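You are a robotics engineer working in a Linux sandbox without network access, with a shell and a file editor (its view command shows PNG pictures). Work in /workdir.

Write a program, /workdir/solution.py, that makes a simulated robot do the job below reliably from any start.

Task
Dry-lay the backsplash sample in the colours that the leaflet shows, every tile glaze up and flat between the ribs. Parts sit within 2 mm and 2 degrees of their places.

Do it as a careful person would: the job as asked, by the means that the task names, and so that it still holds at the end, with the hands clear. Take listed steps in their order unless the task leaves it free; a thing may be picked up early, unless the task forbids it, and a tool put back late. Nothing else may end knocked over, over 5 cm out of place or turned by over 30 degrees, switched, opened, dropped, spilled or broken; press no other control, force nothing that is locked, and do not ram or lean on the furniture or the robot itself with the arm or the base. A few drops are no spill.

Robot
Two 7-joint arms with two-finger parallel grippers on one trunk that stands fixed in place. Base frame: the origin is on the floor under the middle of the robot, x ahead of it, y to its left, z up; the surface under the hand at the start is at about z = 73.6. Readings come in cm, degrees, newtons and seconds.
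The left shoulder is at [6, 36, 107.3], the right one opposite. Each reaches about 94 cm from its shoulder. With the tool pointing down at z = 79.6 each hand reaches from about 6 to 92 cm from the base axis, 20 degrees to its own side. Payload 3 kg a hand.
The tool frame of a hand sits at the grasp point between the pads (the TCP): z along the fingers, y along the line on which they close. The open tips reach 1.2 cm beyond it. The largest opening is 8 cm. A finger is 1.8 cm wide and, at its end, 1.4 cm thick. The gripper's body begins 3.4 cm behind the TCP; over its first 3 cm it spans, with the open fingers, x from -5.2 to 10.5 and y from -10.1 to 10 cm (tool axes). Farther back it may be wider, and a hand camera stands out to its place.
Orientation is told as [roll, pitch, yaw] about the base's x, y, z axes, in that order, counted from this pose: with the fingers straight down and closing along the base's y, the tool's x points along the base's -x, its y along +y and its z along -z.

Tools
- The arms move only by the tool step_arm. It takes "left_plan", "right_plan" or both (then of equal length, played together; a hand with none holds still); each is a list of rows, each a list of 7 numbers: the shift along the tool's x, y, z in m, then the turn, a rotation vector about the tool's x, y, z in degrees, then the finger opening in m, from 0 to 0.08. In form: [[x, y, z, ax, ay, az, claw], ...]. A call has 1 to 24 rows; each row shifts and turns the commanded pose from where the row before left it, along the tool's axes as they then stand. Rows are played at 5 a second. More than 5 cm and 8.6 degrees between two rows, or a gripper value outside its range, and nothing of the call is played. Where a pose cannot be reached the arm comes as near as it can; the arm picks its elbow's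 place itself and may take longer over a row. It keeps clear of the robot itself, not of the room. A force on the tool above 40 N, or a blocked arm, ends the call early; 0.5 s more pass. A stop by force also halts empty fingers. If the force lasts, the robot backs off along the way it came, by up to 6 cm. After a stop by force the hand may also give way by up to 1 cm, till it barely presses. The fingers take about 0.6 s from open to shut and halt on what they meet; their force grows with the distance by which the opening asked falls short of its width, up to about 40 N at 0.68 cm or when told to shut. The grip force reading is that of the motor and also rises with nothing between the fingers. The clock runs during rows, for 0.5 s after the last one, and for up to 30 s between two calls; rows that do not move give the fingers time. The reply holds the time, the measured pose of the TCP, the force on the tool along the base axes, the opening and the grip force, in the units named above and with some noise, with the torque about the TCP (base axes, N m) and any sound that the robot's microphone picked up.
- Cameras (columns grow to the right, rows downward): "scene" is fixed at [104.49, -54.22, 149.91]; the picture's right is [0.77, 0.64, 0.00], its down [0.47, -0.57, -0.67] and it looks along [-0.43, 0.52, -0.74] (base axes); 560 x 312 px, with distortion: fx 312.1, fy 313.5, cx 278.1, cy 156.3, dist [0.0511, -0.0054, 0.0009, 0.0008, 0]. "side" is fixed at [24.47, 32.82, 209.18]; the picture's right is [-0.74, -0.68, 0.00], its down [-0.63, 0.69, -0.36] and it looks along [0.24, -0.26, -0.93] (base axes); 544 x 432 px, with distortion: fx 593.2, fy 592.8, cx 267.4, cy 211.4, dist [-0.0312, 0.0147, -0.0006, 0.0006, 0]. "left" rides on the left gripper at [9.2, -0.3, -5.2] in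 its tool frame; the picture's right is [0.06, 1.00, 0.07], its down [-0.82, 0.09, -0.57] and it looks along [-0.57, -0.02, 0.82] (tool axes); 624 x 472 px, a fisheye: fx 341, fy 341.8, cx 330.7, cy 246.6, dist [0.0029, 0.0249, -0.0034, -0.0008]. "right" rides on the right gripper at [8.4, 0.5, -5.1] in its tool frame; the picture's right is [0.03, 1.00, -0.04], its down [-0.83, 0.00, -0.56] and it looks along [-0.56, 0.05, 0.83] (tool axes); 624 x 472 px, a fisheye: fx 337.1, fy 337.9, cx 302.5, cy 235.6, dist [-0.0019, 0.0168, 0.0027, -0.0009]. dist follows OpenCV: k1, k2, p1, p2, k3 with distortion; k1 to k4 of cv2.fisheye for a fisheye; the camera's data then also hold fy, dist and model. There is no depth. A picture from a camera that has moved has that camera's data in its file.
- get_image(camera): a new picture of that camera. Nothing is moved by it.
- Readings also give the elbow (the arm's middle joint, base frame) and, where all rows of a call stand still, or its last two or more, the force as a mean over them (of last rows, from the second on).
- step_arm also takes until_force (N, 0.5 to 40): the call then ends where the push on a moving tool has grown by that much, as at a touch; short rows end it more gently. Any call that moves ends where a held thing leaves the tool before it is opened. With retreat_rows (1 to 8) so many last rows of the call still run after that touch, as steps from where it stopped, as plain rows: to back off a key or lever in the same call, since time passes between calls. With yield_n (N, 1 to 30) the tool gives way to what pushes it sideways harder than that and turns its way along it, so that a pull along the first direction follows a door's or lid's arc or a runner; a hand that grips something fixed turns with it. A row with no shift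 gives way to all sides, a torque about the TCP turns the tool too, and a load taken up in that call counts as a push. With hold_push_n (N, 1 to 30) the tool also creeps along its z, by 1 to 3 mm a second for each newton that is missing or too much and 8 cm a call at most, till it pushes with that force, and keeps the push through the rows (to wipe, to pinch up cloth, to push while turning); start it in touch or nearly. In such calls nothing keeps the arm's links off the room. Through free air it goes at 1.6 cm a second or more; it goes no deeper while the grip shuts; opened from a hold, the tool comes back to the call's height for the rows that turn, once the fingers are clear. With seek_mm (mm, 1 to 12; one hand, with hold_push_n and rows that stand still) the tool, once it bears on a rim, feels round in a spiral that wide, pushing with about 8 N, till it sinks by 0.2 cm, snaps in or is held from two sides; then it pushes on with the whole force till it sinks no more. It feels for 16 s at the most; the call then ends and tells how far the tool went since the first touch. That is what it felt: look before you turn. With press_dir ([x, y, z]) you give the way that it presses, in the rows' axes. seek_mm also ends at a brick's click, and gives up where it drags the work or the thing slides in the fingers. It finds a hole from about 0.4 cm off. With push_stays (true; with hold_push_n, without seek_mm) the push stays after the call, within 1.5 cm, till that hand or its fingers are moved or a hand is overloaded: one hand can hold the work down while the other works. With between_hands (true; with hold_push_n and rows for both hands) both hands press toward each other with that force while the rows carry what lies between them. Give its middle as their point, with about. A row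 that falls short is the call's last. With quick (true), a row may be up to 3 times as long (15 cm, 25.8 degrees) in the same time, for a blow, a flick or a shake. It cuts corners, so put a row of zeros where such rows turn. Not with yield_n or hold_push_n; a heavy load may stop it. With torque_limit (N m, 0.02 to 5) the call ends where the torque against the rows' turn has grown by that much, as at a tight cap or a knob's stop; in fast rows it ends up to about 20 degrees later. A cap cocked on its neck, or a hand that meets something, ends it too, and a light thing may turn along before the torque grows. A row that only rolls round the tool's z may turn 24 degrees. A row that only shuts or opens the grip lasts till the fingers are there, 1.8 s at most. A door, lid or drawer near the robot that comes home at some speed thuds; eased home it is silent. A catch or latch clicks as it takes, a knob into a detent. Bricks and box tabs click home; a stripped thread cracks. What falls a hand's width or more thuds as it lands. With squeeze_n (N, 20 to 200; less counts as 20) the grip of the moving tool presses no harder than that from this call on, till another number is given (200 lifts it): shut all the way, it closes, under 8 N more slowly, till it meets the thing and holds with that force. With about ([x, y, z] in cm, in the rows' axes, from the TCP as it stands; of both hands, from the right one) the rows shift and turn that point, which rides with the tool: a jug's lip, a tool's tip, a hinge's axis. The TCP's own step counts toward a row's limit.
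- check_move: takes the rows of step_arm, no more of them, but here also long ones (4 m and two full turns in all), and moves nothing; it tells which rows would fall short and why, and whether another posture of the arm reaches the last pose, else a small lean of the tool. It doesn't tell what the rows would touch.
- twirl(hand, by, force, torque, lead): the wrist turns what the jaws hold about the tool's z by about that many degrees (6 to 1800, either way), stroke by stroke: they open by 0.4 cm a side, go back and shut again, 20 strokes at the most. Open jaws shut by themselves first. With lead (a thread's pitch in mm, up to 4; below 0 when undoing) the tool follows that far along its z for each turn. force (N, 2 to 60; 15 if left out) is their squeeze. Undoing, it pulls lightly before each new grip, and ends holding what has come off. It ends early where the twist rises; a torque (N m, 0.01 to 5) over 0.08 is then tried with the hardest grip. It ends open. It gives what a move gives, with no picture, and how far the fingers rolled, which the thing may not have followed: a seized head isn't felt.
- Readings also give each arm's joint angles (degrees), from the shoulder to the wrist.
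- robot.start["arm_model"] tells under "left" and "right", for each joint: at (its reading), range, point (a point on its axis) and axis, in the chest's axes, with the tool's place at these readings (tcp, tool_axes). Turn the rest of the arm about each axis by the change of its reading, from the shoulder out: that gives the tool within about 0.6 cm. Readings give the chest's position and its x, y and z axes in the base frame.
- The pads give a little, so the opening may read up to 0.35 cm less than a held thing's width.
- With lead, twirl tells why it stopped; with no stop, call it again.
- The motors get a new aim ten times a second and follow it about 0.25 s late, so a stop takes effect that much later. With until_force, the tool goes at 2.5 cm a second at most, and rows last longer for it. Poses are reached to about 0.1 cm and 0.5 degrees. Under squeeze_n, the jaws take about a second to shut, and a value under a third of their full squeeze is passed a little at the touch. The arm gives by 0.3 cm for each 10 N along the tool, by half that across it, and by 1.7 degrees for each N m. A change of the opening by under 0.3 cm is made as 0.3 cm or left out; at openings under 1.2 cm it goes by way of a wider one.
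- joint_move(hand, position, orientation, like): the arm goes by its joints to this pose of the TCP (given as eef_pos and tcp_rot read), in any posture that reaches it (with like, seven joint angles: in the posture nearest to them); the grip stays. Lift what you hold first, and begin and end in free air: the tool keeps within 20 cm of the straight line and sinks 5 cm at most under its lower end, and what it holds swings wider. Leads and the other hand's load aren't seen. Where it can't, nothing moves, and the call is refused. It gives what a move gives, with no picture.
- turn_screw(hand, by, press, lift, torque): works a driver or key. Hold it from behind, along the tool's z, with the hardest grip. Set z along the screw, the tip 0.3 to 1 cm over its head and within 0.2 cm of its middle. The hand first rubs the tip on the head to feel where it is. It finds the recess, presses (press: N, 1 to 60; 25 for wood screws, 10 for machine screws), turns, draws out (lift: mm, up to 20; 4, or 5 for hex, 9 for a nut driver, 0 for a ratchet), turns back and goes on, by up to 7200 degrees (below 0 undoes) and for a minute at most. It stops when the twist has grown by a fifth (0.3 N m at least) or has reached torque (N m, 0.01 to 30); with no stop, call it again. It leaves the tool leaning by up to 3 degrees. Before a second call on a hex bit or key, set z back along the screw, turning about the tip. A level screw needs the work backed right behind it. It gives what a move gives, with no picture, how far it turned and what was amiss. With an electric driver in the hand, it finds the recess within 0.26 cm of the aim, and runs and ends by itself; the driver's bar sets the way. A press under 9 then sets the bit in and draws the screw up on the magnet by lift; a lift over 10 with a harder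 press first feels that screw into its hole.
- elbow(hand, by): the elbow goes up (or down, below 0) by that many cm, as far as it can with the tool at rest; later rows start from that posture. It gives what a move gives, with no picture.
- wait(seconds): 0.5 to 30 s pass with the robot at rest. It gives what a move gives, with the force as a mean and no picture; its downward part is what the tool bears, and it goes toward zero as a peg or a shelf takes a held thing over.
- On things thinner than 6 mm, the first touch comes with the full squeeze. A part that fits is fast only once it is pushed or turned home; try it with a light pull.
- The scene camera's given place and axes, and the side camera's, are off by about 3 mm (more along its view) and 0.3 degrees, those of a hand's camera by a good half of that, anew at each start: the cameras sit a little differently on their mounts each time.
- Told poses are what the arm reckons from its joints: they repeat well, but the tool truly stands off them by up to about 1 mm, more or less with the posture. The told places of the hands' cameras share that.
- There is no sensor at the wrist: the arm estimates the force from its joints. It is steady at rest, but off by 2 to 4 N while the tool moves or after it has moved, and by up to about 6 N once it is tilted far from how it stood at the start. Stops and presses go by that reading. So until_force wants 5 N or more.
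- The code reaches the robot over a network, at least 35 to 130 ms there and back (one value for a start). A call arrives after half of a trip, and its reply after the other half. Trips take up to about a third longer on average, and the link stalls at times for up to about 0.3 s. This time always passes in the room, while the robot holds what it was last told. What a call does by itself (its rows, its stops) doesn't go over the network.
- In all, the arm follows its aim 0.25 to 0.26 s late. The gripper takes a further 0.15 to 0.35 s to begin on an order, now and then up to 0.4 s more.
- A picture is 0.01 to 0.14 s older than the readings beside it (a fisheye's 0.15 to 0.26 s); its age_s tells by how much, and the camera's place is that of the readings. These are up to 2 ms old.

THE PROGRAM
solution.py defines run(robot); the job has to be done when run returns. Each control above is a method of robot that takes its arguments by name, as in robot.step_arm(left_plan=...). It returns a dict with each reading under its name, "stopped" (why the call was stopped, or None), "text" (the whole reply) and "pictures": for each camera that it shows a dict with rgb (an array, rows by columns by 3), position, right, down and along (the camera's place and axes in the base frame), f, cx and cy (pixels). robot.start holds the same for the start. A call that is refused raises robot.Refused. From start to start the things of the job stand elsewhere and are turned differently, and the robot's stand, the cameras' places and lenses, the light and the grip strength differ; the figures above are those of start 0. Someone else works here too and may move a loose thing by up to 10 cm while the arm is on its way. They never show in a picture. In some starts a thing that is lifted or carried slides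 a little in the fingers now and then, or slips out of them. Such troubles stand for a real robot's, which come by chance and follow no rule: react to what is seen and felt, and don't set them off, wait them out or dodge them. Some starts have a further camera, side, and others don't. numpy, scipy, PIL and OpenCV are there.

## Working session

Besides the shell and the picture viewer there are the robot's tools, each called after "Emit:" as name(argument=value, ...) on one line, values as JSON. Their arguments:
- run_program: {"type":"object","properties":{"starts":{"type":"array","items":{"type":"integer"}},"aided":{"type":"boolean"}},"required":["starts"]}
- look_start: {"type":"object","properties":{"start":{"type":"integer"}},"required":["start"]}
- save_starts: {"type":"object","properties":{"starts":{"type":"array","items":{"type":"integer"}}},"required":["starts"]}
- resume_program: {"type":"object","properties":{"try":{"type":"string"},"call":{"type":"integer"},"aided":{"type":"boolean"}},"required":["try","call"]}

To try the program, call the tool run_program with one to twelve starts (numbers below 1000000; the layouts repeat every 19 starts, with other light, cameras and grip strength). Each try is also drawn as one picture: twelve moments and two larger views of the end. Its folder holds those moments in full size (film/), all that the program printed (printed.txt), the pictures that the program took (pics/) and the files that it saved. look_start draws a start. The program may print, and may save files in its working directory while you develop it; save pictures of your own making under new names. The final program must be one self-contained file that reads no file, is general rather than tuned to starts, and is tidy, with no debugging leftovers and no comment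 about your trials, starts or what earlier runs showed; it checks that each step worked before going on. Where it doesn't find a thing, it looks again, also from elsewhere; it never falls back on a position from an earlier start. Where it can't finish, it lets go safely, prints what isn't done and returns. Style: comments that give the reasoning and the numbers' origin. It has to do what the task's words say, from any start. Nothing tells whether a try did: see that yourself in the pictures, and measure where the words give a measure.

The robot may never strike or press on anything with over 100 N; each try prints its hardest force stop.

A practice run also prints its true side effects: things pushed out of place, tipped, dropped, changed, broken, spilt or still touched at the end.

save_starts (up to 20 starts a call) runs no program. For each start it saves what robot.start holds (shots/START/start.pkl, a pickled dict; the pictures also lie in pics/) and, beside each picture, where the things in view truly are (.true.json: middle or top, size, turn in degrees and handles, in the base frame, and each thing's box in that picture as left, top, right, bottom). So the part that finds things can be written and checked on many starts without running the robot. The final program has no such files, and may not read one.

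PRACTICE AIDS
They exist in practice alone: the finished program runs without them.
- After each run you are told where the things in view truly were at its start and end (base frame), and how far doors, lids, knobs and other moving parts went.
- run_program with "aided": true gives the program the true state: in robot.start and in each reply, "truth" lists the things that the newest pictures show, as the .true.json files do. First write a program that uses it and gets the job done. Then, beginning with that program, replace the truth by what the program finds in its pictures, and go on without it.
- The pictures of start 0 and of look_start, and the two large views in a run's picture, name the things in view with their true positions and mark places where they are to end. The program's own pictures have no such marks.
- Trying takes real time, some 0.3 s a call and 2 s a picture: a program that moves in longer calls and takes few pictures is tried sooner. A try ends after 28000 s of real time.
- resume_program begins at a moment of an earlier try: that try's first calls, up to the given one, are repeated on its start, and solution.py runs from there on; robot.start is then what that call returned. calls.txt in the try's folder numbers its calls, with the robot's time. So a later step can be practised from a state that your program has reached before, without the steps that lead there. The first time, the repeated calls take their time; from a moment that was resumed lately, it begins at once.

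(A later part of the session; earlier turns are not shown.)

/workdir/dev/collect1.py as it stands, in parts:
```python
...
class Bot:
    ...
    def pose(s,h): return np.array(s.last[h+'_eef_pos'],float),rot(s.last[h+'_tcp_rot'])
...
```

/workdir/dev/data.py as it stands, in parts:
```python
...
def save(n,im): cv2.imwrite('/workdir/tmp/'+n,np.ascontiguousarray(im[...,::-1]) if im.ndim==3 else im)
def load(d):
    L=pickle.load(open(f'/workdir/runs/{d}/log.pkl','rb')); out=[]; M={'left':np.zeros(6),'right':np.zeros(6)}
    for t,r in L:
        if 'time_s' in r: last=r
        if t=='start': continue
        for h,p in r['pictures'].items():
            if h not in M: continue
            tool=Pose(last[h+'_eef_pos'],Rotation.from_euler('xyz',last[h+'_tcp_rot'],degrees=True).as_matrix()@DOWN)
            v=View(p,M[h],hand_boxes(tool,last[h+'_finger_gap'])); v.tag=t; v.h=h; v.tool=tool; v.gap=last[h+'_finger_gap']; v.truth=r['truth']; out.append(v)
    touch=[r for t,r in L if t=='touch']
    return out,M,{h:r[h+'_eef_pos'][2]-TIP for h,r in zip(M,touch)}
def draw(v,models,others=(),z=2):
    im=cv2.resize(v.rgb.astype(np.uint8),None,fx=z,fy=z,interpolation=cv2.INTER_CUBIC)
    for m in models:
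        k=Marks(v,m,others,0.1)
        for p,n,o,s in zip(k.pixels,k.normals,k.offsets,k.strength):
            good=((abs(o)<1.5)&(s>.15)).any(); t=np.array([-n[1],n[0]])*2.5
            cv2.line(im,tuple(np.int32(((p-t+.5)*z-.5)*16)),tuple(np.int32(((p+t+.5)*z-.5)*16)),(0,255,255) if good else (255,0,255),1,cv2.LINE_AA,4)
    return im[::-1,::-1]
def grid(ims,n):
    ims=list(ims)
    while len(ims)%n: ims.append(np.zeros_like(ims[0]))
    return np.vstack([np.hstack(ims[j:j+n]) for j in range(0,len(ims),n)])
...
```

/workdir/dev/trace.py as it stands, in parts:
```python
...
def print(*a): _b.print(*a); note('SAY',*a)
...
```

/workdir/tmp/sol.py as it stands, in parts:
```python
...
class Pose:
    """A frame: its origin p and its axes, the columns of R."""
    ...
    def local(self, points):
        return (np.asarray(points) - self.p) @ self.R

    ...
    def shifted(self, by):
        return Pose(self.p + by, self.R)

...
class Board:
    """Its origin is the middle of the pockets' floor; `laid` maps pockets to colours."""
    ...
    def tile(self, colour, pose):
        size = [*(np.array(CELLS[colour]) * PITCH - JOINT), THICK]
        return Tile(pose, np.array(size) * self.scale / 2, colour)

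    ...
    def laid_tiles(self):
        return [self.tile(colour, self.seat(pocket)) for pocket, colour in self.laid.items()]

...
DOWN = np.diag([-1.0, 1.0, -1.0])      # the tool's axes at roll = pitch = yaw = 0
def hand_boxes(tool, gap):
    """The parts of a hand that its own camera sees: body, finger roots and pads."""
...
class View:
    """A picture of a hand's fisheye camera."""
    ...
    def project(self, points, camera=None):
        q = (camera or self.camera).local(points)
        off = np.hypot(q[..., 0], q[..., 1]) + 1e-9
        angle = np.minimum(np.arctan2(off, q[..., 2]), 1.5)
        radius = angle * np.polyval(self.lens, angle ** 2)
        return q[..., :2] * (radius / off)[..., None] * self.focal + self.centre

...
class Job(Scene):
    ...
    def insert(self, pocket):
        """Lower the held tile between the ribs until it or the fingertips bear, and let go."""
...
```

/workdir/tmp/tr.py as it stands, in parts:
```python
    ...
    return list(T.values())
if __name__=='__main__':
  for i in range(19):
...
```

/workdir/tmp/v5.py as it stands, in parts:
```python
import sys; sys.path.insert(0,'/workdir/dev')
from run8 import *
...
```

Emit:
run_program(starts=[0,10,14,17], aided=true)

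```text
start 0: the program crashed; ended at 3156 s after 1378 calls; force stops 0; side effects: bs backer broken; picture: runs/010_start0/film.png
truly, at the start (base frame, cm): black border tile middle [78.5, -11.1, 75.3], turned -96.0 degrees; black border tile middle [77.1, 1.0, 75.3], turned -83.0 degrees; black border tile middle [79.1, 14.2, 75.3], turned -95.0 degrees; green oblong tile middle [70.5, 20.6, 75.3], turned -177.0 degrees; white oblong tile middle [71.1, -28.2, 75.3], turned -177.0 degrees; yellow square tile middle [63.1, 36.2, 75.3], turned 90.0 degrees; white oblong tile middle [56.8, -30.8, 75.3], turned 173.0 degrees; green oblong tile middle [58.0, 21.8, 75.3], turned -170.0 degrees; white oblong tile middle [57.2, 30.2, 75.3], turned 175.0 degrees; green oblong tile middle [70.2, 28.9, 75.3], turned 18.0 degrees; blue square tile middle [65.1, -36.0, 75.3], turned -12.0 degrees; green oblong tile middle [57.0, -23.5, 75.3], turned -172.0 degrees; white oblong tile middle [69.1, -21.6, 75.3], turned 176.0 degrees; red border tile middle [79.6, -28.1, 75.3], turned 95.0 degrees; red border tile middle [78.9, 30.4, 75.3], turned 91.0 degrees; ribbed backer board middle [63.1, -0.2, 75.6], turned -89.0 degrees
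truly, at the end (base frame, cm): black border tile middle [47.1, -12.5, 74.2], turned -89.0 degrees; black border tile middle [73.3, 10.3, 75.7], turned -109.0 degrees; black border tile middle [77.3, 14.5, 75.9], turned -94.0 degrees; green oblong tile middle [70.5, 20.6, 75.3], turned -177.0 degrees; white oblong tile middle [71.1, -28.2, 75.3], turned -177.0 degrees; yellow square tile middle [45.4, 14.4, 74.2], turned 91.0 degrees; white oblong tile middle [56.8, -30.8, 75.3], turned 173.0 degrees; green oblong tile middle [62.7, 10.6, 76.5], turned 113.0 degrees; white oblong tile middle [62.5, 13.4, 77.8], turned 179.0 degrees; green oblong tile middle [45.6, 2.5, 74.2], turned -89.0 degrees; blue square tile middle [65.1, -36.0, 75.3], turned -12.0 degrees; green oblong tile middle [57.0, -23.5, 75.3], turned -172.0 degrees; white oblong tile middle [69.1, -21.6, 75.3], turned 176.0 degrees; red border tile middle [79.6, -28.1, 75.3], turned 95.0 degrees; red border tile middle [78.9, 30.4, 75.3], turned 91.0 degrees; orange crew t-shirt middle [63.5, -57.0, 77.9], its own corners (two of the hem, then the upper outer ends) [[54.2, -57.9, 73.9], [64.5, -55.2, 73.7], [55.7, -70.0, 74.8], [56.6, -51.2, 73.7]], the middle of its top edge [74.6, -60.0, 74.0], 12% lying open
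oard is not where it was.
Tile 3 (black): the black tile is not where it was.
Tile 3 (black): the black tile is not where it was.
Tile 4 (yellow): INJECTED DROP.
Tile 4 (yellow): the board is not where it was.
Tile 4 (yellow): the board is not where it was.
Tile 4 (yellow): the board is not where it was.
Tile 4 (yellow): the board is not where it was.
Tile 4 (yellow): the board is not where it was.
Tile 4 (yellow): the board is not where it was.
Tile 4 (yellow): the board is not where it was.
Tile 5 (green): the green tile leaves the fingers no room.
Tile 5 (green): the green tile leaves the fingers no room.
Tile 5 (green): the green tile leaves the fingers no room.
Tile 5 (green): INJECTED DROP.
Tile 5 (green): the board is not where it was.
Tile 5 (green): the board is not where it was.
Tile 5 (green): the green tile is not where it was.
Tile 5 (green): the board is not where it was.
Tile 6 (white): INJECTED DROP.
Traceback (most recent call last):
  File "solution.py", line 1508, in run
    try: _run(R)
         ~~~~^^^
  File "solution.py", line 1416, in run
    job.work()
    ~~~~~~~~^^
  File "solution.py", line 1402, in work
    self.fill(pocket)
    ~~~~~~~~~^^^^^^^^
  File "solution.py", line 1462, in g
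    r=f(self,*a,**k)
  File "solution.py", line 1462, in g
    r=f(self,*a,**k)
  File "solution.py", line 1374, in fill
    self.survey(trouble)
    ~~~~~~~~~~~^^^^^^^^^
  File "solution.py", line 1462, in g
    r=f(self,*a,**k)
  File "solution.py", line 1462, in g
    r=f(self,*a,**k)
  File "solution.py", line 1462, in g
    r=f(self,*a,**k)
  File "solution.py", line 1168, in survey
    views.append(self.look_from(self.handiest(pose), pose))
                 ~~~~~~~~~~~~~~^^^^^^^^^^^^^^^^^^^^^^^^^^^
  File "solution.py", line 1079, in look_from
    return arm.look()
           ~~~~~~~~^^
  File "solution.py", line 818, in look
    picture = self.robot.get_image(camera=self.name)['pictures'][self.name]
              ~~~~~~~~~~~~~~~~~~~~^^^^^^^^^^^^^^^^^^
  File "solution.py", line 1436, in call
    if len(s.log)>_MAXCALLS or _tm.time()-_T0>3600 or _tm.process_time()>900: raise RuntimeError('watchdog')
                                                                              ^^^^^^^^^^^^^^^^^^^^^^^^^^^^^^
RuntimeError: watchdog

start 10: the program ran to its end; ended at 1890 s after 1090 calls; force stops 1, the hardest at 40 N; side effects: none; picture: runs/010_start10/film.png
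truly, at the start (base frame, cm): black border tile middle [77.4, -10.1, 76.0], turned 118.0 degrees; black border tile middle [77.7, 3.6, 76.0], turned -111.0 degrees; black border tile middle [79.6, 18.6, 76.0], turned -75.0 degrees; green oblong tile middle [55.5, -23.2, 76.0], turned 179.0 degrees; white oblong tile middle [70.2, 25.4, 76.0], turned 173.0 degrees; yellow square tile middle [64.7, 41.0, 76.0], turned 11.0 degrees; white oblong tile middle [68.0, -21.5, 76.0], turned -171.0 degrees; green oblong tile middle [57.6, 25.2, 76.0], turned 172.0 degrees; white oblong tile middle [66.9, -15.5, 76.0], turned -170.0 degrees; green oblong tile middle [68.4, 32.9, 76.0], turned -173.0 degrees; blue square tile middle [57.2, -29.4, 76.0], turned -176.0 degrees; green oblong tile middle [56.7, 33.3, 76.0], turned 179.0 degrees; white oblong tile middle [55.0, -15.6, 76.0], turned 168.0 degrees; red border tile middle [78.2, -24.8, 76.0], turned 69.0 degrees; red border tile middle [80.0, 32.5, 76.0], turned 99.0 degrees; orange crew t-shirt middle [59.9, -51.7, 78.6], its own corners (two of the hem, then the upper outer ends) [[50.6, -52.3, 74.6], [61.0, -50.0, 74.4], [51.6, -64.5, 75.5], [53.2, -45.6, 74.4]], the middle of its top edge [70.9, -55.2, 74.7], 12% lying open
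truly, at the end (base frame, cm): black border tile middle [70.7, 4.8, 77.2], turned 89.0 degrees; black border tile middle [70.9, 14.9, 77.2], turned -91.0 degrees; black border tile middle [70.5, -5.3, 77.2], turned -91.0 degrees; green oblong tile middle [64.3, 2.4, 77.2], turned 179.0 degrees; white oblong tile middle [64.7, 17.5, 77.2], turned 179.0 degrees; yellow square tile middle [62.0, 12.5, 77.2], turned -1.0 degrees; white oblong tile middle [56.7, 0.1, 77.2], turned -91.0 degrees; green oblong tile middle [67.0, 9.9, 77.2], turned 88.0 degrees; white oblong tile middle [66.6, -5.2, 77.2], turned -91.0 degrees; green oblong tile middle [59.1, -7.5, 77.2], turned 179.0 degrees; blue square tile middle [61.7, -2.6, 77.2], turned 179.0 degrees; green oblong tile middle [57.0, 15.1, 77.2], turned 89.0 degrees; white oblong tile middle [59.4, 7.6, 77.2], turned -1.0 degrees; red border tile middle [52.9, -2.4, 77.2], turned 89.0 degrees; red border tile middle [53.2, 12.7, 77.2], turned 89.0 degrees; orange crew t-shirt middle [59.9, -51.7, 78.6], its own corners (two of the hem, then the upper outer ends) [[50.6, -52.3, 74.6], [61.0, -50.0, 74.4], [51.6, -64.5, 75.5], [53.2, -45.6, 74.4]], the middle of its top edge [70.9, -55.2, 74.7], 12% lying open
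Tile 1 (black): INJECTED DROP.
Tile 2 (black): INJECTED DROP.
Tile 2 (black): the black tile is not where it was.
Tile 3 (black): INJECTED DROP.
Tile 3 (black): no black tile can be got at.
Tile 3 (black): no black tile can be got at.
Tile 3 (black): the black tile is not where it was.
Tile 3 (black): no black tile can be got at.
Tile 3 (black): no black tile can be got at.
Tile 3 (black): no black tile can be got at.
Tile 3 (black): no black tile can be got at.
Tile 4 (yellow): INJECTED DROP.
Tile 5 (green): INJECTED DROP.
Tile 6 (white): INJECTED DROP.
Tile 7 (green): INJECTED DROP.
Tile 8 (white): INJECTED DROP.
Tile 8 (white): the tile does not go down between its neighbours.
Tile 9 (blue): INJECTED DROP.
Tile 10 (green): INJECTED DROP.
Tile 11 (white): INJECTED DROP.
Tile 12 (green): INJECTED DROP.
Tile 12 (green): the green tile is not where it was.
Tile 13 (white): INJECTED DROP.
Tile 14 (red): INJECTED DROP.
Tile 15 (red): INJECTED DROP.
All tiles are laid and checked.

start 14: the program crashed; ended at 3108 s after 1436 calls; force stops 0; side effects: bs tile13 is still touched; picture: runs/010_start14/film.png
truly, at the start (base frame, cm): black border tile middle [81.0, -28.7, 75.5], turned -88.0 degrees; black border tile middle [82.5, -12.9, 75.5], turned 71.0 degrees; black border tile middle [82.7, -1.1, 75.5], turned 90.0 degrees; green oblong tile middle [77.5, 16.4, 75.5], turned 9.0 degrees; white oblong tile middle [71.5, -34.3, 75.5], turned 180.0 degrees; yellow square tile middle [71.8, 22.6, 75.5], turned -46.0 degrees; white oblong tile middle [63.1, 15.2, 75.5], turned 166.0 degrees; green oblong tile middle [57.3, -40.9, 75.5], turned 172.0 degrees; white oblong tile middle [76.1, 7.6, 75.5], turned 12.0 degrees; green oblong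 tile middle [69.8, -43.7, 75.5], turned -21.0 degrees; blue square tile middle [61.6, -49.0, 75.5], turned -168.0 degrees; green oblong tile middle [58.3, -32.9, 75.5], turned 168.0 degrees; white oblong tile middle [63.0, 7.7, 75.5], turned -8.0 degrees; red border tile middle [80.7, -43.7, 75.5], turned -114.0 degrees; red border tile middle [85.5, 15.1, 75.5], turned 73.0 degrees; ribbed backer board middle [66.6, -12.9, 75.8], turned -95.0 degrees
truly, at the end (base frame, cm): black border tile middle [81.3, -27.0, 75.5], turned -89.0 degrees; black border tile middle [76.5, -3.5, 76.7], turned 85.0 degrees; black border tile middle [75.6, -13.7, 76.7], turned 85.0 degrees; green oblong tile middle [62.5, -2.2, 76.7], turned -96.0 degrees; white oblong tile middle [64.3, -10.1, 76.7], turned 175.0 degrees; yellow square tile middle [67.4, -5.3, 76.7], turned -95.0 degrees; white oblong tile middle [70.8, -23.5, 76.7], turned -95.0 degrees; green oblong tile middle [69.0, -15.7, 76.7], turned 175.0 degrees; white oblong tile middle [61.1, -17.5, 76.7], turned -96.0 degrees; green oblong tile middle [63.0, -25.4, 76.7], turned -5.0 degrees; blue square tile middle [65.9, -20.5, 76.7], turned 174.0 degrees; green oblong tile middle [72.3, -8.3, 76.7], turned -95.0 degrees; white oblong tile middle [70.5, -0.4, 76.7], turned -5.0 degrees; red border tile middle [80.7, -43.6, 79.4], turned -114.0 degrees; red border tile middle [85.5, 15.1, 75.5], turned 73.0 degrees; tiling kit board middle [71.1, -13.3, 74.7], turned -95.0 degrees
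black tile can be got at.
Tile 4 (yellow): INJECTED DROP.
Tile 5 (green): INJECTED DROP.
Tile 6 (white): INJECTED DROP.
Tile 7 (green): INJECTED DROP.
Tile 8 (white): INJECTED DROP.
Tile 9 (blue): INJECTED DROP.
Tile 10 (green): INJECTED DROP.
Tile 10 (green): the tile slipped out of the fingers.
Tile 10 (green): the green tile is not where it was.
Tile 11 (white): the white tile leaves the fingers no room.
Tile 11 (white): the tile slipped out of the fingers.
Tile 12 (green): INJECTED DROP.
Tile 13 (white): INJECTED DROP.
Tile 13 (white): the tile slipped out of the fingers.
Traceback (most recent call last):
  File "solution.py", line 1508, in run
    try: _run(R)
         ~~~~^^^
  File "solution.py", line 1416, in run
    job.work()
    ~~~~~~~~^^
  File "solution.py", line 1402, in work
    self.fill(pocket)
    ~~~~~~~~~^^^^^^^^
  File "solution.py", line 1462, in g
    r=f(self,*a,**k)
  File "solution.py", line 1462, in g
    r=f(self,*a,**k)
  File "solution.py", line 1376, in fill
    self.advance(pocket)
    ~~~~~~~~~~~~^^^^^^^^
  File "solution.py", line 1462, in g
    r=f(self,*a,**k)
  File "solution.py", line 1344, in advance
    self.insert(pocket)
    ~~~~~~~~~~~^^^^^^^^
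  File "solution.py", line 1295, in insert
    tool = self.aim_at(pocket)
  File "solution.py", line 1533, in aim_at
    tool=_aim(s,p); r=_ST['rng']
  File "solution.py", line 1276, in aim_at
    self.travel(arm, pose if arm.slack(pose) > SLACK else arm.nearest(pose))
    ~~~~~~~~~~~^^^^^^^^^^^^^^^^^^^^^^^^^^^^^^^^^^^^^^^^^^^^^^^^^^^^^^^^^^^^^
  File "solution.py", line 1075, in travel
    self.cross(arm, goal, opening)
    ~~~~~~~~~~^^^^^^^^^^^^^^^^^^^^
  File "solution.py", line 1528, in _cross2
    s.checked(arm,arm.move(*P[:k:3],P[k],step=2,rest=0)); s.release(); raise Setback('INJECTED DROP')
                  ~~~~~~~~^^^^^^^^^^^^^^^^^^^^^^^^^^^^^
  File "solution.py", line 789, in move
    reply = self.robot.step_arm(**{self.name + '_plan': rows[first:first + 24]}, **options)
  File "solution.py", line 1436, in call
    if len(s.log)>_MAXCALLS or _tm.time()-_T0>3600 or _tm.process_time()>900: raise RuntimeError('watchdog')
                                                                              ^^^^^^^^^^^^^^^^^^^^^^^^^^^^^^
RuntimeError: watchdog

start 17: the program ran to its end; ended at 1307 s after 808 calls; force stops 1, the hardest at 40 N; side effects: none; picture: runs/010_start17/film.png
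truly, at the start (base frame, cm): black border tile middle [77.6, -10.5, 75.6], turned 78.0 degrees; black border tile middle [78.2, 2.9, 75.6], turned 80.0 degrees; black border tile middle [81.4, 14.6, 75.6], turned -107.0 degrees; green oblong tile middle [56.3, -16.0, 75.6], turned 177.0 degrees; white oblong tile middle [68.9, -23.8, 75.6], turned 177.0 degrees; yellow square tile middle [65.3, 39.8, 75.6], turned 154.0 degrees; white oblong tile middle [55.9, -23.2, 75.6], turned 177.0 degrees; green oblong tile middle [59.5, 25.5, 75.6], turned 177.0 degrees; white oblong tile middle [69.2, -16.6, 75.6], turned -168.0 degrees; green oblong tile middle [72.0, 33.4, 75.6], turned -175.0 degrees; blue square tile middle [62.3, -31.0, 75.6], turned 93.0 degrees; green oblong tile middle [57.9, 34.1, 75.6], turned 176.0 degrees; white oblong tile middle [70.7, 24.9, 75.6], turned 169.0 degrees; red border tile middle [78.0, -24.3, 75.6], turned 100.0 degrees; red border tile middle [81.3, 32.6, 75.6], turned 97.0 degrees; orange crew t-shirt middle [59.4, -52.1, 78.2], its own corners (two of the hem, then the upper outer ends) [[50.0, -52.4, 74.2], [60.5, -50.3, 74.0], [50.7, -64.5, 75.1], [52.9, -45.8, 74.0]], the middle of its top edge [70.3, -55.8, 74.3], 12% lying open
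truly, at the end (base frame, cm): black border tile middle [71.7, 4.2, 76.8], turned 87.0 degrees; black border tile middle [72.2, 14.1, 76.8], turned 87.0 degrees; black border tile middle [71.2, -5.9, 76.8], turned -93.0 degrees; green oblong tile middle [65.4, 2.0, 76.8], turned 177.0 degrees; white oblong tile middle [67.5, -5.6, 76.8], turned -93.0 degrees; yellow square tile middle [63.3, 12.1, 76.8], turned -92.0 degrees; white oblong tile middle [57.7, -0.2, 76.8], turned -93.0 degrees; green oblong tile middle [68.2, 9.4, 76.8], turned 87.0 degrees; white oblong tile middle [60.6, 7.2, 76.8], turned 177.0 degrees; green oblong tile middle [59.8, -7.8, 76.8], turned 177.0 degrees; blue square tile middle [62.5, -2.9, 76.8], turned 177.0 degrees; green oblong tile middle [58.5, 14.8, 76.8], turned 87.0 degrees; white oblong tile middle [66.1, 16.9, 76.8], turned 177.0 degrees; red border tile middle [53.8, -2.4, 76.8], turned 87.0 degrees; red border tile middle [54.6, 12.5, 76.8], turned 87.0 degrees; orange crew t-shirt middle [59.4, -52.1, 78.2], its own corners (two of the hem, then the upper outer ends) [[50.0, -52.4, 74.2], [60.5, -50.3, 74.0], [50.7, -64.5, 75.1], [52.9, -45.8, 74.0]], the middle of its top edge [70.3, -55.8, 74.3], 12% lying open
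Tile 1 (black): INJECTED DROP.
Tile 2 (black): INJECTED DROP.
Tile 2 (black): the black tile leaves the fingers no room.
Tile 3 (black): INJECTED DROP.
Tile 4 (yellow): INJECTED DROP.
Tile 5 (green): INJECTED DROP.
Tile 6 (white): INJECTED DROP.
Tile 7 (green): INJECTED DROP.
Tile 8 (white): INJECTED DROP.
Tile 9 (blue): INJECTED DROP.
Tile 10 (green): INJECTED DROP.
Tile 11 (white): INJECTED DROP.
Tile 12 (green): INJECTED DROP.
Tile 13 (white): INJECTED DROP.
Tile 14 (red): INJECTED DROP.
Tile 15 (red): INJECTED DROP.
All tiles are laid and checked.
```

```bash
cd /workdir; grep -n -E "SAY|INJECT o|touch s|TRUTH|plan" runs/010_start0/detail.txt | head -24 | cut -c1-150; for s in 10 17; do grep -n -B4 -A2 -E "stopped.*(40|exceed|above|limit)" runs/010_start$s/detail.txt | cut -c1-200 | head -12; done
```

```text
64: plan lay left bla [77.16  1.06 75.36] y97 t0 hold [0.   0.   1.51] 0 slack 0.7 
69: plan slide left bla [79.22 14.26 75.36] y85 t0 lean 0 [-0.93  0.36  0.02]
79:  touch slide left 0.02
81: plan lay left bla [78.29 14.63 75.38] y85 t0 hold [0.   0.   1.51] 0 slack 4.6 
96:SAY Tile 1 (black): INJECTED DROP.
142:TRUTH black [14.39 14.47 -0.12] yaw -94 tilt 90 | err 13.56 
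143: plan slide left bla [76.95  0.96 75.35] y96 t0 lean 0 [0.37 0.93 0.02]
154:  touch slide left 0.04
156: plan lay left bla [77.57  1.98 75.38] y96 t0 hold [0.   0.   1.51] 0 slack 0.8 
167:SAY Tile 1 (black): the black tile leaves the fingers no room.
220:TRUTH black [14.4  14.47 -0.12] yaw -94 tilt 90 | err 12.71 
221: plan lay left bla [77.47  1.8  75.37] y97 t0 hold [0.   0.   1.51] 0 slack 0.8 
241:INJECT offset [1.84 2.16 0.  ] -0.7
258:  touch settle left 0.28
264:  touch settle left 0.01
266: plan lay right bla [ 78.67 -11.1   75.33] y83 t0 hold [0.   0.   1.51] 0 slack 3.2 
283:SAY Tile 2 (black): INJECTED DROP.
329:TRUTH black [14.31 14.48 -0.12] yaw -94 tilt 90 | err 6.78 
330: plan slide right bla [ 76.43 -11.36  75.35] y94 t0 lean 0 [2.   0.03 0.03]
338:  touch slide right 0.07
340: plan lay right bla [ 78.49 -11.23  75.37] y94 t0 hold [0.   0.   1.51] 0 slack 3.4 
356:INJECT offset [-1.71 -2.24  0.  ] 0.8
376:  touch settle right 0.29
385:  touch settle right -0.23
195-    143 251.8 r 5 {} [70.51, 4.63, 80.96] [-0.2, 0.0, 88.7] F [1.1, -0.6, -0.8] g 0.0 
196-    144 253.1 r 3 {'until_force': 9} [70.47, 4.73, 80.41] [-0.2, 0.0, 88.7] F [0.2, -1.2, -0.5] g 0.0 
197-    145 256.1 r 20 {'until_force': 6} [70.51, 4.75, 79.18] [-0.2, 0.0, 88.7] F [0.3, -0.2, -0.2] g 0.0 stopped in row 12 (right hand): the force on the tool changed by as much as was asked; the
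198-  touch settle right 0.24
199:    146 258.4 r 21 {'until_force': 18} [70.5, 4.97, 78.91] [0.1, -0.2, 88.6] F [-1.6, -0.8, 0.1] g 0.0 stopped in row 9 (right hand): the force on the tool passed its limit at 40 N (the reading
200-    147 259.3 r 1 {} [70.52, 4.96, 80.93] [0.1, -0.2, 88.6] F [-0.7, -1.3, -0.5] g 0.0 
201-    148 260.9 r 5 {} [70.54, 4.79, 80.91] [0.1, -0.2, 88.6] F [0.5, -1.1, -0.5] g 0.0 
126-    95 180.1 l 2 {} [72.2, 14.16, 80.03] [0.2, -0.2, -92.7] F [0.4, 1.1, 0.8] g 0.0 
127-    96 181.1 l 2 {} [72.28, 14.31, 80.06] [-0.1, 0.2, -92.7] F [0.4, 0.9, 1.2] g 0.0 
128-    97 183.9 l 20 {'until_force': 6} [72.31, 14.24, 79.07] [-0.1, 0.2, -92.7] F [1.9, 0.0, 0.2] g 0.0 stopped in row 11 (left hand): the force on the tool changed by as much as was asked; the 
129-  touch settle left 0.47
130:    98 186.4 l 21 {'until_force': 18} [72.02, 14.6, 78.87] [-0.1, 0.2, -93.1] F [2.2, 1.8, 0.6] g 0.99 stopped in row 10 (left hand): the force on the tool passed its limit at 40 N (the reading
131-    99 187.2 l 1 {} [72.06, 14.58, 80.59] [-0.2, 0.2, -93.0] F [0.8, 1.5, 0.4] g 0.0 
132-    100 188.7 l 5 {} [72.3, 14.23, 80.64] [-0.2, 0.2, -93.0] F [0.2, 1.1, 0.4] g 0.0 
```

View /workdir/runs/010_start0/film.png

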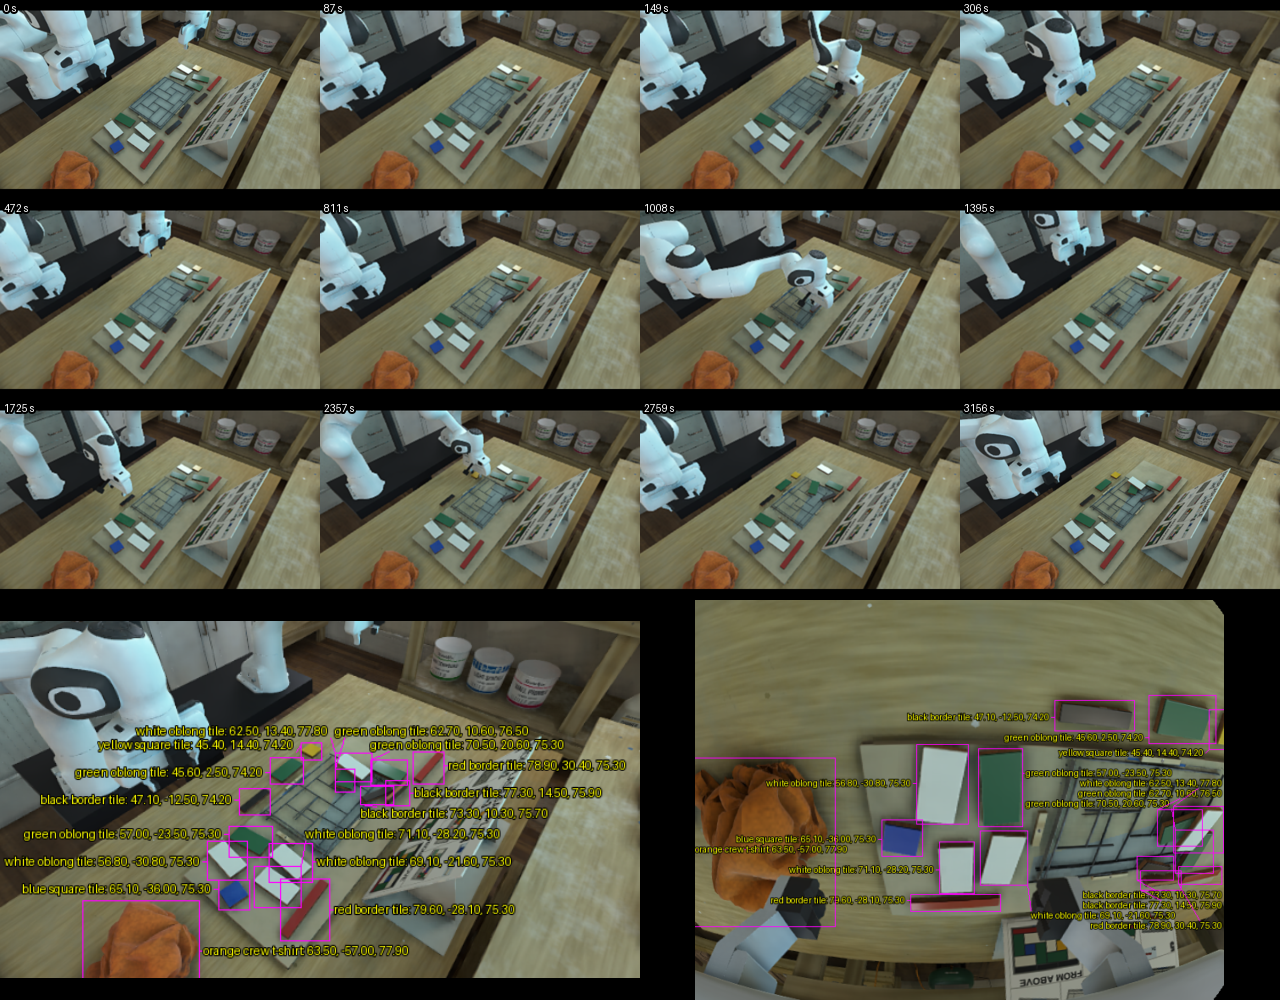

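```bash
cd /workdir && sed -n '257,260p;373,386p' runs/010_start0/detail.txt | cut -c1-170; python - <<'EOF'
import pickle,re,glob
for d in sorted(glob.glob('/workdir/runs/010_*')):
    L=pickle.load(open(d+'/log.pkl','rb'))
    for i,(n,k,r) in enumerate(L):
        t=r.get('text','')
        snd=[l for l in t.split('\n') if re.search('sound|heard|thud|crack|microph',l)]
        if snd and i: print(d[-8:],i,r['time_s'],snd[0][:150])
        if r.get('stopped') and 'as much as was asked' not in r['stopped'] and 'held thing' not in r['stopped']: print(d[-8:],i,r['stopped'][:420])
    del L
EOF
for s in 0 10 14 17; do echo "-- $s"; grep -E -A1 "touch settle .* (0\.[1-9]|1\.)" runs/010_start$s/detail.txt | grep -v "^--" | awk '/touch/{printf "%s -> ",$4;next}{match($0,/ g [0-9.]+( stopped in row [0-9]+)?/); print $1, substr($0,RSTART,RLENGTH)}' | head -20; done
```

```text
    200 406.6 l 20 {'until_force': 6} [72.08, 10.3, 78.71] [0.3, 0.1, -88.8] F [-0.2, 1.6, 1.0] g 0.0 stopped in row 11 (left hand): the force on the tool changed by as m
  touch settle left 0.28
    201 411.4 l 21 {'until_force': 18} [72.06, 10.36, 78.43] [0.3, 0.1, -88.8] F [-0.8, 1.5, 0.5] g 0.0 
    202 412.3 l 1 {} [72.03, 10.37, 80.39] [0.3, 0.1, -88.8] F [-0.7, 0.3, 0.0] g 0.0 
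    287 576.2 r 2 {} [72.19, -0.01, 79.91] [-0.2, 0.2, 90.6] F [0.7, -0.8, -2.3] g 0.0 
    288 577.3 r 2 {} [72.27, -0.14, 79.91] [0.1, -0.2, 90.6] F [0.7, -0.5, -2.2] g 0.0 
    289 580.1 r 20 {'until_force': 6} [72.31, -0.13, 78.75] [0.1, -0.2, 90.6] F [0.0, -1.2, -0.9] g 0.0 stopped in row 11 (right hand): the force on the tool changed by a
  touch settle right 0.29
    290 584.9 r 21 {'until_force': 18} [72.32, -0.14, 78.52] [0.1, -0.2, 90.6] F [0.5, 0.5, -1.3] g 0.0 
    291 585.8 r 1 {} [72.26, -0.15, 80.4] [0.1, -0.2, 90.6] F [1.8, -0.2, -2.6] g 0.0 
    292 587.4 r 5 {} [72.2, -0.05, 80.45] [0.1, -0.2, 90.6] F [1.8, -0.1, -1.4] g 0.0 
    293 588.6 r 3 {'until_force': 9} [72.16, 0.03, 79.92] [-0.1, 0.1, 90.9] F [1.0, 0.7, -1.0] g 0.0 
    294 589.6 r 2 {} [72.29, -0.1, 79.84] [0.0, 0.1, 90.9] F [0.2, 0.6, -0.3] g 0.0 
    295 590.8 r 2 {} [72.29, -0.1, 79.96] [-0.1, 0.1, 90.4] F [-0.7, 0.7, -0.9] g 0.0 
    296 591.9 r 2 {} [72.24, -0.03, 79.95] [0.3, -0.3, 90.9] F [0.4, 0.8, -1.2] g 0.0 
    297 595.6 r 20 {'until_force': 6} [72.28, -0.06, 78.23] [0.2, -0.3, 90.9] F [0.4, -1.1, -1.2] g 0.0 stopped in row 15 (right hand): the force on the tool changed by a
  touch settle right -0.23
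SAY Tile 2 (black): the black tile does not lie flat in its pocket.
0_start0 290 584.9 heard: crash
_start10 146 stopped in row 9 (right hand): the force on the tool passed its limit at 40 N (the readings are from after the stop); the commanded pose is now the measured one
_start17 98 stopped in row 10 (left hand): the force on the tool passed its limit at 40 N (the readings are from after the stop); the commanded pose is now the measured one
-- 0
0.28 -> 201  g 0.0
0.29 -> 290  g 0.0
-- 10
0.24 -> 146  g 0.0 stopped in row 9
0.37 -> 411  g 0.0
0.28 -> 511  g 0.0
0.38 -> 563  g 0.0
0.30 -> 761  g 0.0
0.14 -> FILL 
0.29 -> 874  g 0.0
0.40 -> 928  g 0.0
0.12 -> FILL 
0.11 -> 1036  g 0.0
0.13 -> FILL 
-- 14
0.30 -> 136  g 0.0
0.35 -> 684  g 0.0
0.31 -> 842  g 0.0
0.39 -> 923  g 0.0
-- 17
0.47 -> 98  g 0.99 stopped in row 10
0.28 -> 104  g 0.0
0.24 -> 172  g 0.0
0.36 -> 497  g 0.0
0.36 -> 545  g 0.0
0.32 -> 638  g 0.0
0.29 -> 732  g 0.0 stopped in row 5
0.25 -> 737  g 0.0 stopped in row 5
0.25 -> 745  g 0.0
```

```bash
cd /workdir && for s in 10 14 17; do echo "-- $s rises: $(grep 'touch settle' runs/010_start$s/detail.txt | awk '{printf "%s%s ",substr($3,1,1),$4}')"; grep -E "TRUTH" runs/010_start$s/detail.txt | sed 's/TRUTH //; s/  */ /g; s/yaw /y/g; s/tilt /t/g' | awk '{k=$1" "$NF; if(k!=p)print; p=k}' | head -24 | paste - - ; done; grep -E "touch measure|^ board" runs/010_start10/detail.txt; grep -B1 "touch measure" runs/010_start10/detail.txt | cut -c1-110
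```

```text
-- 10 rises: l0.02 r0.24 r-0.02 l0.37 l0.03 l0.03 l0.28 l0.03 l0.38 l0.02 l0.04 l0.02 l0.30 l0.01 r0.14 l0.29 l0.01 r0.40 r0.12 l0.07 r0.11 r0.13 
black [8.76 2.83 1.08] y-104 t0 | err 0.06 y76 t0	black [ 6.67 -2.92 1.38] y-92 t20 | err 3.69 
black [ 6.65 -2.89 1.38] y-92 t20 | err 3.68 	black [ 6.61 -2.89 1.38] y-92 t20 | err 3.71 
black [ 6.66 -2.92 1.38] y-92 t20 | err 3.69 	black [ 6.64 -2.88 1.38] y-92 t20 | err 3.68 
black [ 6.63 -2.86 1.38] y-92 t20 | err 3.66 	black [ 6.71 -2.92 1.38] y-92 t20 | err 0.15 y88 t17
yellow [-0.32 16.73 0.88] y6 t8 | err 0.02 y6 t9	black [-1.08 -1.92 1.08] y-84 t0 | err 0.20 y96 t0
white [1.01 9.47 1.78] y178 t0 | err 0.10 y-2 t0	black [-0.91 -1.9 1.08] y-85 t0 | err 0.11 y96 t0
green [-3.45 17.95 0.78] y115 t17 | err 0.06 y115 t17	green [ 0.07 -0.92 1.58] y173 t14 | err 0.17 y172 t14
white [ 1.45 -13.36 1.28] y-99 t7 | err 0.22 y82 t7	green [ 3.45 19.78 -0.22] y-175 t10 | err 12.89 
green [ 3.42 19.93 -0.22] y-175 t10 | err 0.68 y7 t0	white [ 3.03 -18.09 0.78] y-148 t18 | err 0.13 y34 t18
red [-0.5 17.02 1.28] y102 t15 | err 0.09 y101 t15	red [ -3.05 -13.43 1.78] y85 t0 | err 0.06 y85 t0
-- 14 rises: r0.30 r0.01 r-0.00 r-0.01 r0.01 l0.35 l-0.00 r0.02 r0.31 r0.03 r0.39 r0.01 r-0.00 r-0.00 r-0.02 r-0.02 
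black [ 15.93 -12.7 -0.55] y-89 t180 | err 14.24 	black [ 15.94 -12.71 -0.55] y-89 t180 | err 23.97 
black [-3.98 9.46 0.95] y93 t3 | err 0.15 y94 t3	black [ 15.93 -12.7 -0.55] y-89 t180 | err 14.55 
black [ 15.94 -12.7 -0.55] y-89 t180 | err 14.56 	black [ 15.94 -12.69 -0.55] y-89 t180 | err 14.55 
black [ 15.94 -12.7 -0.55] y-89 t180 | err 14.56 	black [ 15.95 -12.68 -0.55] y-89 t180 | err 14.55 
black [ 15.94 -12.7 -0.55] y-89 t180 | err 14.56 	black [ 15.93 -12.67 -0.55] y-89 t180 | err 14.53 
yellow [4. 9.72 1.15] y-95 t0 | err 0.07 y-5 t0	black [ 15.95 -12.69 -0.55] y-89 t180 | err 14.55 
green [ -3.06 -10.24 1.15] y-150 t0 | err 0.03 y30 t0	black [ 15.94 -12.68 -0.55] y-89 t180 | err 14.54 
white [-0.82 12.07 1.55] y-6 t9 | err 0.02 y-6 t10	black [ 15.95 -12.67 -0.55] y-89 t180 | err 14.53 
green [-1.16 12.24 1.85] y-95 t0 | err 0.05 y85 t1	black [ 15.94 -12.71 -0.55] y-89 t180 | err 14.57 
white [-1.02 -7.46 1.15] y176 t0 | err 0.06 y-4 t0	black [ 15.92 -12.71 -0.55] y-89 t180 | err 14.56 
blue [ -1.93 -11.85 0.95] y179 t7 | err 0.06 y-1 t7	black [ 15.95 -12.71 -0.55] y-89 t180 | err 14.57 
green [ -3.31 -15.12 1.15] y174 t0 | err 0.11 y-6 t0	black [ 15.94 -12.69 -0.55] y-89 t180 | err 14.55 
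-- 17 rises: l0.47 l0.28 l0.00 r0.24 r-0.02 l-0.02 l-0.02 l0.00 l-0.02 l0.00 l0.01 r0.36 r0.00 l0.36 l-0.01 r0.04 l0.32 l-0.01 r-0.01 l0.29 l0.25 l0.25 l-0.01 r0.00 
black [6.55 9.84 1.07] y86 t0 | err 0.13 y86 t0	yellow [-1.06 25.61 0.07] y177 t21 | err 0.10 y-4 t20
green [-2.16 15.92 0.77] y147 t18 | err 0.13 y144 t19	white [ 4.18 17.4 -0.03] y177 t17 | err 0.18 y-3 t19
white [-4.56 -1.5 1.07] y177 t0 | err 0.12 y-3 t0	blue [ -3.44 -12.56 1.07] y168 t0 | err 0.14 y78 t0
green [0.38 1.21 1.67] y176 t0 | err 0.16 y-4 t0	white [ 1.37 -13.39 1.27] y-98 t7 | err 0.14 y82 t8
green [ 1.87 11.28 1.67] y-179 t0 | err 0.13 y1 t0	white [ -1.63 -11.06 1.67] y-109 t0 | err 0.20 y71 t0
  touch measure_board left 0.32
 board left [61.79  4.97 76.62] -1.26 1.0033 [ 0.19 -0.01  0.11  0.09  0.01  0.08]
  touch measure_board right -0.05
 board right [61.7   4.99 76.57] -1.30 1.0054 [ 0.2   0.26  0.05 -0.06  0.05  0.06]
    8 16.2 l 24 {'until_force': 6} [56.74, 14.94, 77.84] [0.1, 0.0, -1.0] F [-0.6, -0.4, 1.0] g 0.0 stopped in
  touch measure_board left 0.32
--
    24 50.3 r 24 {'until_force': 6} [56.69, 0.04, 77.79] [0.1, -0.3, -1.2] F [-2.6, 0.2, -0.5] g 0.0 stopped i
  touch measure_board right -0.05
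```

```bash
cd /workdir && for s in 10 14; do echo "-- $s"; awk '/FILL Tile 2/{f=1} /FILL Tile 4/{exit} f' runs/010_start$s/detail.txt | grep -E "SAY|plan|locate|surveyed" | sed -E 's/(gre|whi|red|yel|blu) \[[^;]*;?//g; s/  +/ /g' | cut -c1-125 | uniq | head -21; done
```

```text
-- 10
 plan lay right bla [ 77.39 -10.17 76.02] y118 t0 hold [0. 0. 1.5] 0 slack 4.2 
 locate black 0.2 -1.0 -0.6 -0.0 0.0 0.1 sup 1.00 n 31 [ 77.46 -10.1 75.96] 118.3
SAY Tile 2 (black): INJECTED DROP.
 surveyed 14 bla [79.55 18.56 76.02] y105 t0; bla [74.36 -9.45 75.98] y90 t0
 plan slide right bla [74.36 -9.45 75.98] y90 t0 lean 0 [ 2. -0.04 0.01]
 locate black -0.0 2.0 0.1 -0.0 -0.0 0.3 sup 0.09 n 39 [74.15 -9.45 75.99] 90.2
 locate black 0.0 1.9 0.2 -0.0 -0.0 0.5 sup 0.10 n 70 [74.17 -9.45 76. ] 90.3
SAY Tile 2 (black): the black tile is not where it was.
 surveyed 14 bla [79.55 18.56 76.02] y105 t0; bla [76.32 -4.48 75.99] y90 t0
 plan lay right bla [76.32 -4.48 75.99] y90 t0 hold [0. 0. 1.5] 0 slack 3.0 
 locate black 1.0 0.2 -0.1 -0.0 -0.0 -0.3 sup 0.86 n 31 [76.29 -4.38 75.98] 89.9
 plan slide left bla [79.55 18.56 76.02] y105 t0 lean 0 [-1.83 0.81 -0.02]
 locate black 0.4 -1.2 -0.3 0.0 0.0 -0.0 sup 1.00 n 39 [79.66 18.63 75.99] 104.5
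 plan lay left bla [77.83 19.43 75.97] y105 t0 hold [0. 0. 1.5] 0 slack 6.3 
 locate black -1.2 1.3 -0.0 -0.1 -0.0 -1.0 sup 0.88 n 31 [77.73 19.28 75.96] 103.6
SAY Tile 3 (black): INJECTED DROP.
 surveyed 12 
SAY Tile 3 (black): no black tile can be got at.
 surveyed 13 bla [ 67.42 -18.57 75.7 ] y8 t41
SAY Tile 3 (black): no black tile can be got at.
 surveyed 13 bla [64.96 -1.98 77.65] y94 t8
-- 14
 plan fetch right bla [82.63 -1.06 75.43] y90 t0 hold [-0.3 0.24 1.45] 18 slack 0.9 [51.08 -5.4 74.24]
 locate black 0.7 -0.4 -0.2 -0.1 -0.1 -0.1 sup 1.00 n 20 [82.66 -0.99 75.42] 89.7
SAY Tile 2 (black): INJECTED DROP.
 surveyed 13 bla [63.39 -3. 76.97] y94 t3
 plan lay right bla [63.39 -3. 76.97] y94 t3 hold [0. 0. 1.51] 0 slack 13.9 
 locate black 0.4 0.9 0.2 0.3 -0.8 1.7 sup 0.73 n 31 [63.29 -2.97 76.98] 95.4
 locate black 0.1 -0.5 -0.4 -0.5 1.2 -0.2 sup 0.63 n 51 [63.43 -2.99 76.93] 93.5
SAY Tile 3 (black): no black tile can be got at.
 surveyed 12 
SAY Tile 3 (black): no black tile can be got at.
 surveyed 12 
SAY Tile 3 (black): no black tile can be got at.
 surveyed 12 
SAY Tile 3 (black): no black tile can be got at.
 surveyed 12 
SAY Tile 3 (black): no black tile can be got at.
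 surveyed 12 
SAY Tile 3 (black): no black tile can be got at.
 surveyed 12 
SAY Tile 3 (black): no black tile can be got at.
 surveyed 12 
```

```bash
cd /workdir && cat > dev/bench.py <<'EOF'
"""Cuts the surveys after a drop out of a dev run, as small test cases."""
import sys; sys.path.insert(0,'/workdir/dev')
from data import *
def cut(d):
    L=pickle.load(open(f'/workdir/runs/{d}/log.pkl','rb')); ST=pickle.load(open(f'/workdir/runs/{d}/states.pkl','rb')); seen=[]
    crash=min([i for i,(n,k,r) in enumerate(L) if i and 'heard: crash' in r.get('text','')]+[1e9])
    for s,e in zip(ST,ST[1:]):
        if s['tag']!='survey' or not s['more'] or s['call']>crash: continue
        pics=[]; last=None
        for i in range(s['call'],e['call']+1):
            n,k,r=L[i]
            if n!='get_image': last=r
            elif len(pics)<4 and last:
                h=k['camera']; pics.append((h,r['pictures'][h],last[h+'_eef_pos'],last[h+'_tcp_rot'],last[h+'_finger_gap'],r.get('truth')))
        if not pics: continue
        b=board_of(s); known=[(c,p) for c,p,R in s['loose']]+[(t.colour,t.pose.p) for t in b.laid_tiles()]
        T={tuple(np.round(q['centre'])):q for p in pics[:2] for q in p[5] if q['name'].endswith('tile') and not any(c in q['name'] and np.linalg.norm(p_-q['centre'])<.6 for c,p_ in known+seen)}
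        if not T: continue
        seen+=[(q['name'].split()[0],np.array(q['centre'])) for q in T.values()]
        pickle.dump((s,pics,list(T.values())),open(f'/workdir/tmp/cases/{d}_{s["call"]:04d}.pkl','wb'))
def board_of(s): p,R,sc,laid=s['board']; return Board(Pose(p,R),sc,dict(laid))
def case(name):
    s,pics,T=pickle.load(open(f'/workdir/tmp/cases/{name}.pkl','rb')); b=board_of(s); V=[]
    for h,p,pos,rot,gap,truth in pics:
        mount,off=s['arms'][h=='right']
        tool=Pose(pos+off,Rotation.from_euler('xyz',rot,degrees=True).as_matrix()@DOWN)
        v=View(p,mount,hand_boxes(tool,gap)); v.told=v.told.shifted(off); v.truth=truth; V.append(v)
    return s,b,[b.tile(c,Pose(p,R)) for c,p,R in s['loose']],V,T
CASES=lambda:sorted(os.path.basename(f)[:-4] for f in glob.glob('/workdir/tmp/cases/*.pkl'))
def crop(v,p,r=110,z=1.6,models=(),others=()):
    u=v.project(np.array(p)); im=draw(v,models,others,z=z)[::-1,::-1]
    return cv2.getRectSubPix(np.ascontiguousarray(im),(int(2*r*z*1.2),int(1.4*r*z)),tuple(u*z))[::-1,::-1]
if __name__=='__main__':
    os.makedirs('/workdir/tmp/cases',exist_ok=True)
    for d in sys.argv[1:]: cut(d)
EOF
python dev/bench.py 009_start1 009_start3 010_start0 010_start10 010_start14 010_start17; cat > tmp/v6.py <<'EOF'
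import sys; sys.path.insert(0,'/workdir/dev')
from bench import *
ims=[]; print(len(CASES()))
for n in CASES():
    s,b,loose,V,T=case(n)
    for q in T:
        l=b.pose.local(q['centre'])
        if q['tilt']>45 or (n.startswith('010_start10') and (abs(l[1]-19.8)<.3 or abs(l[0]-6.67)<.1)):
            print(n,q); ims+=[crop(v,q['centre'],r=100) for v in V[:2]]
save('a.png',grid(ims,4))
EOF
python tmp/v6.py | cut -c1-220
```

```text
57
010_start0_0076 {'name': 'black border tile', 'centre': [77.3, 14.5, 75.9], 'size': [10.0, 2.3, 1.2], 'yaw': -94.0, 'tilt': 90, 'foot_top_z': [74.8, 77.0]}
010_start10_0173 {'name': 'black border tile', 'centre': [68.4, 1.9, 78.0], 'size': [9.8, 2.2, 1.2], 'yaw': -92.0, 'tilt': 20, 'foot_top_z': [77.1, 79.0]}
010_start10_0830 {'name': 'green oblong tile', 'centre': [65.7, 24.7, 76.4], 'size': [9.8, 4.7, 1.2], 'yaw': -175.0, 'tilt': 10, 'foot_top_z': [75.4, 77.4]}
010_start14_0069 {'name': 'black border tile', 'centre': [81.3, -27.0, 75.5], 'size': [9.9, 2.3, 1.2], 'yaw': -89.0, 'tilt': 180, 'foot_top_z': [74.9, 76.1]}
```

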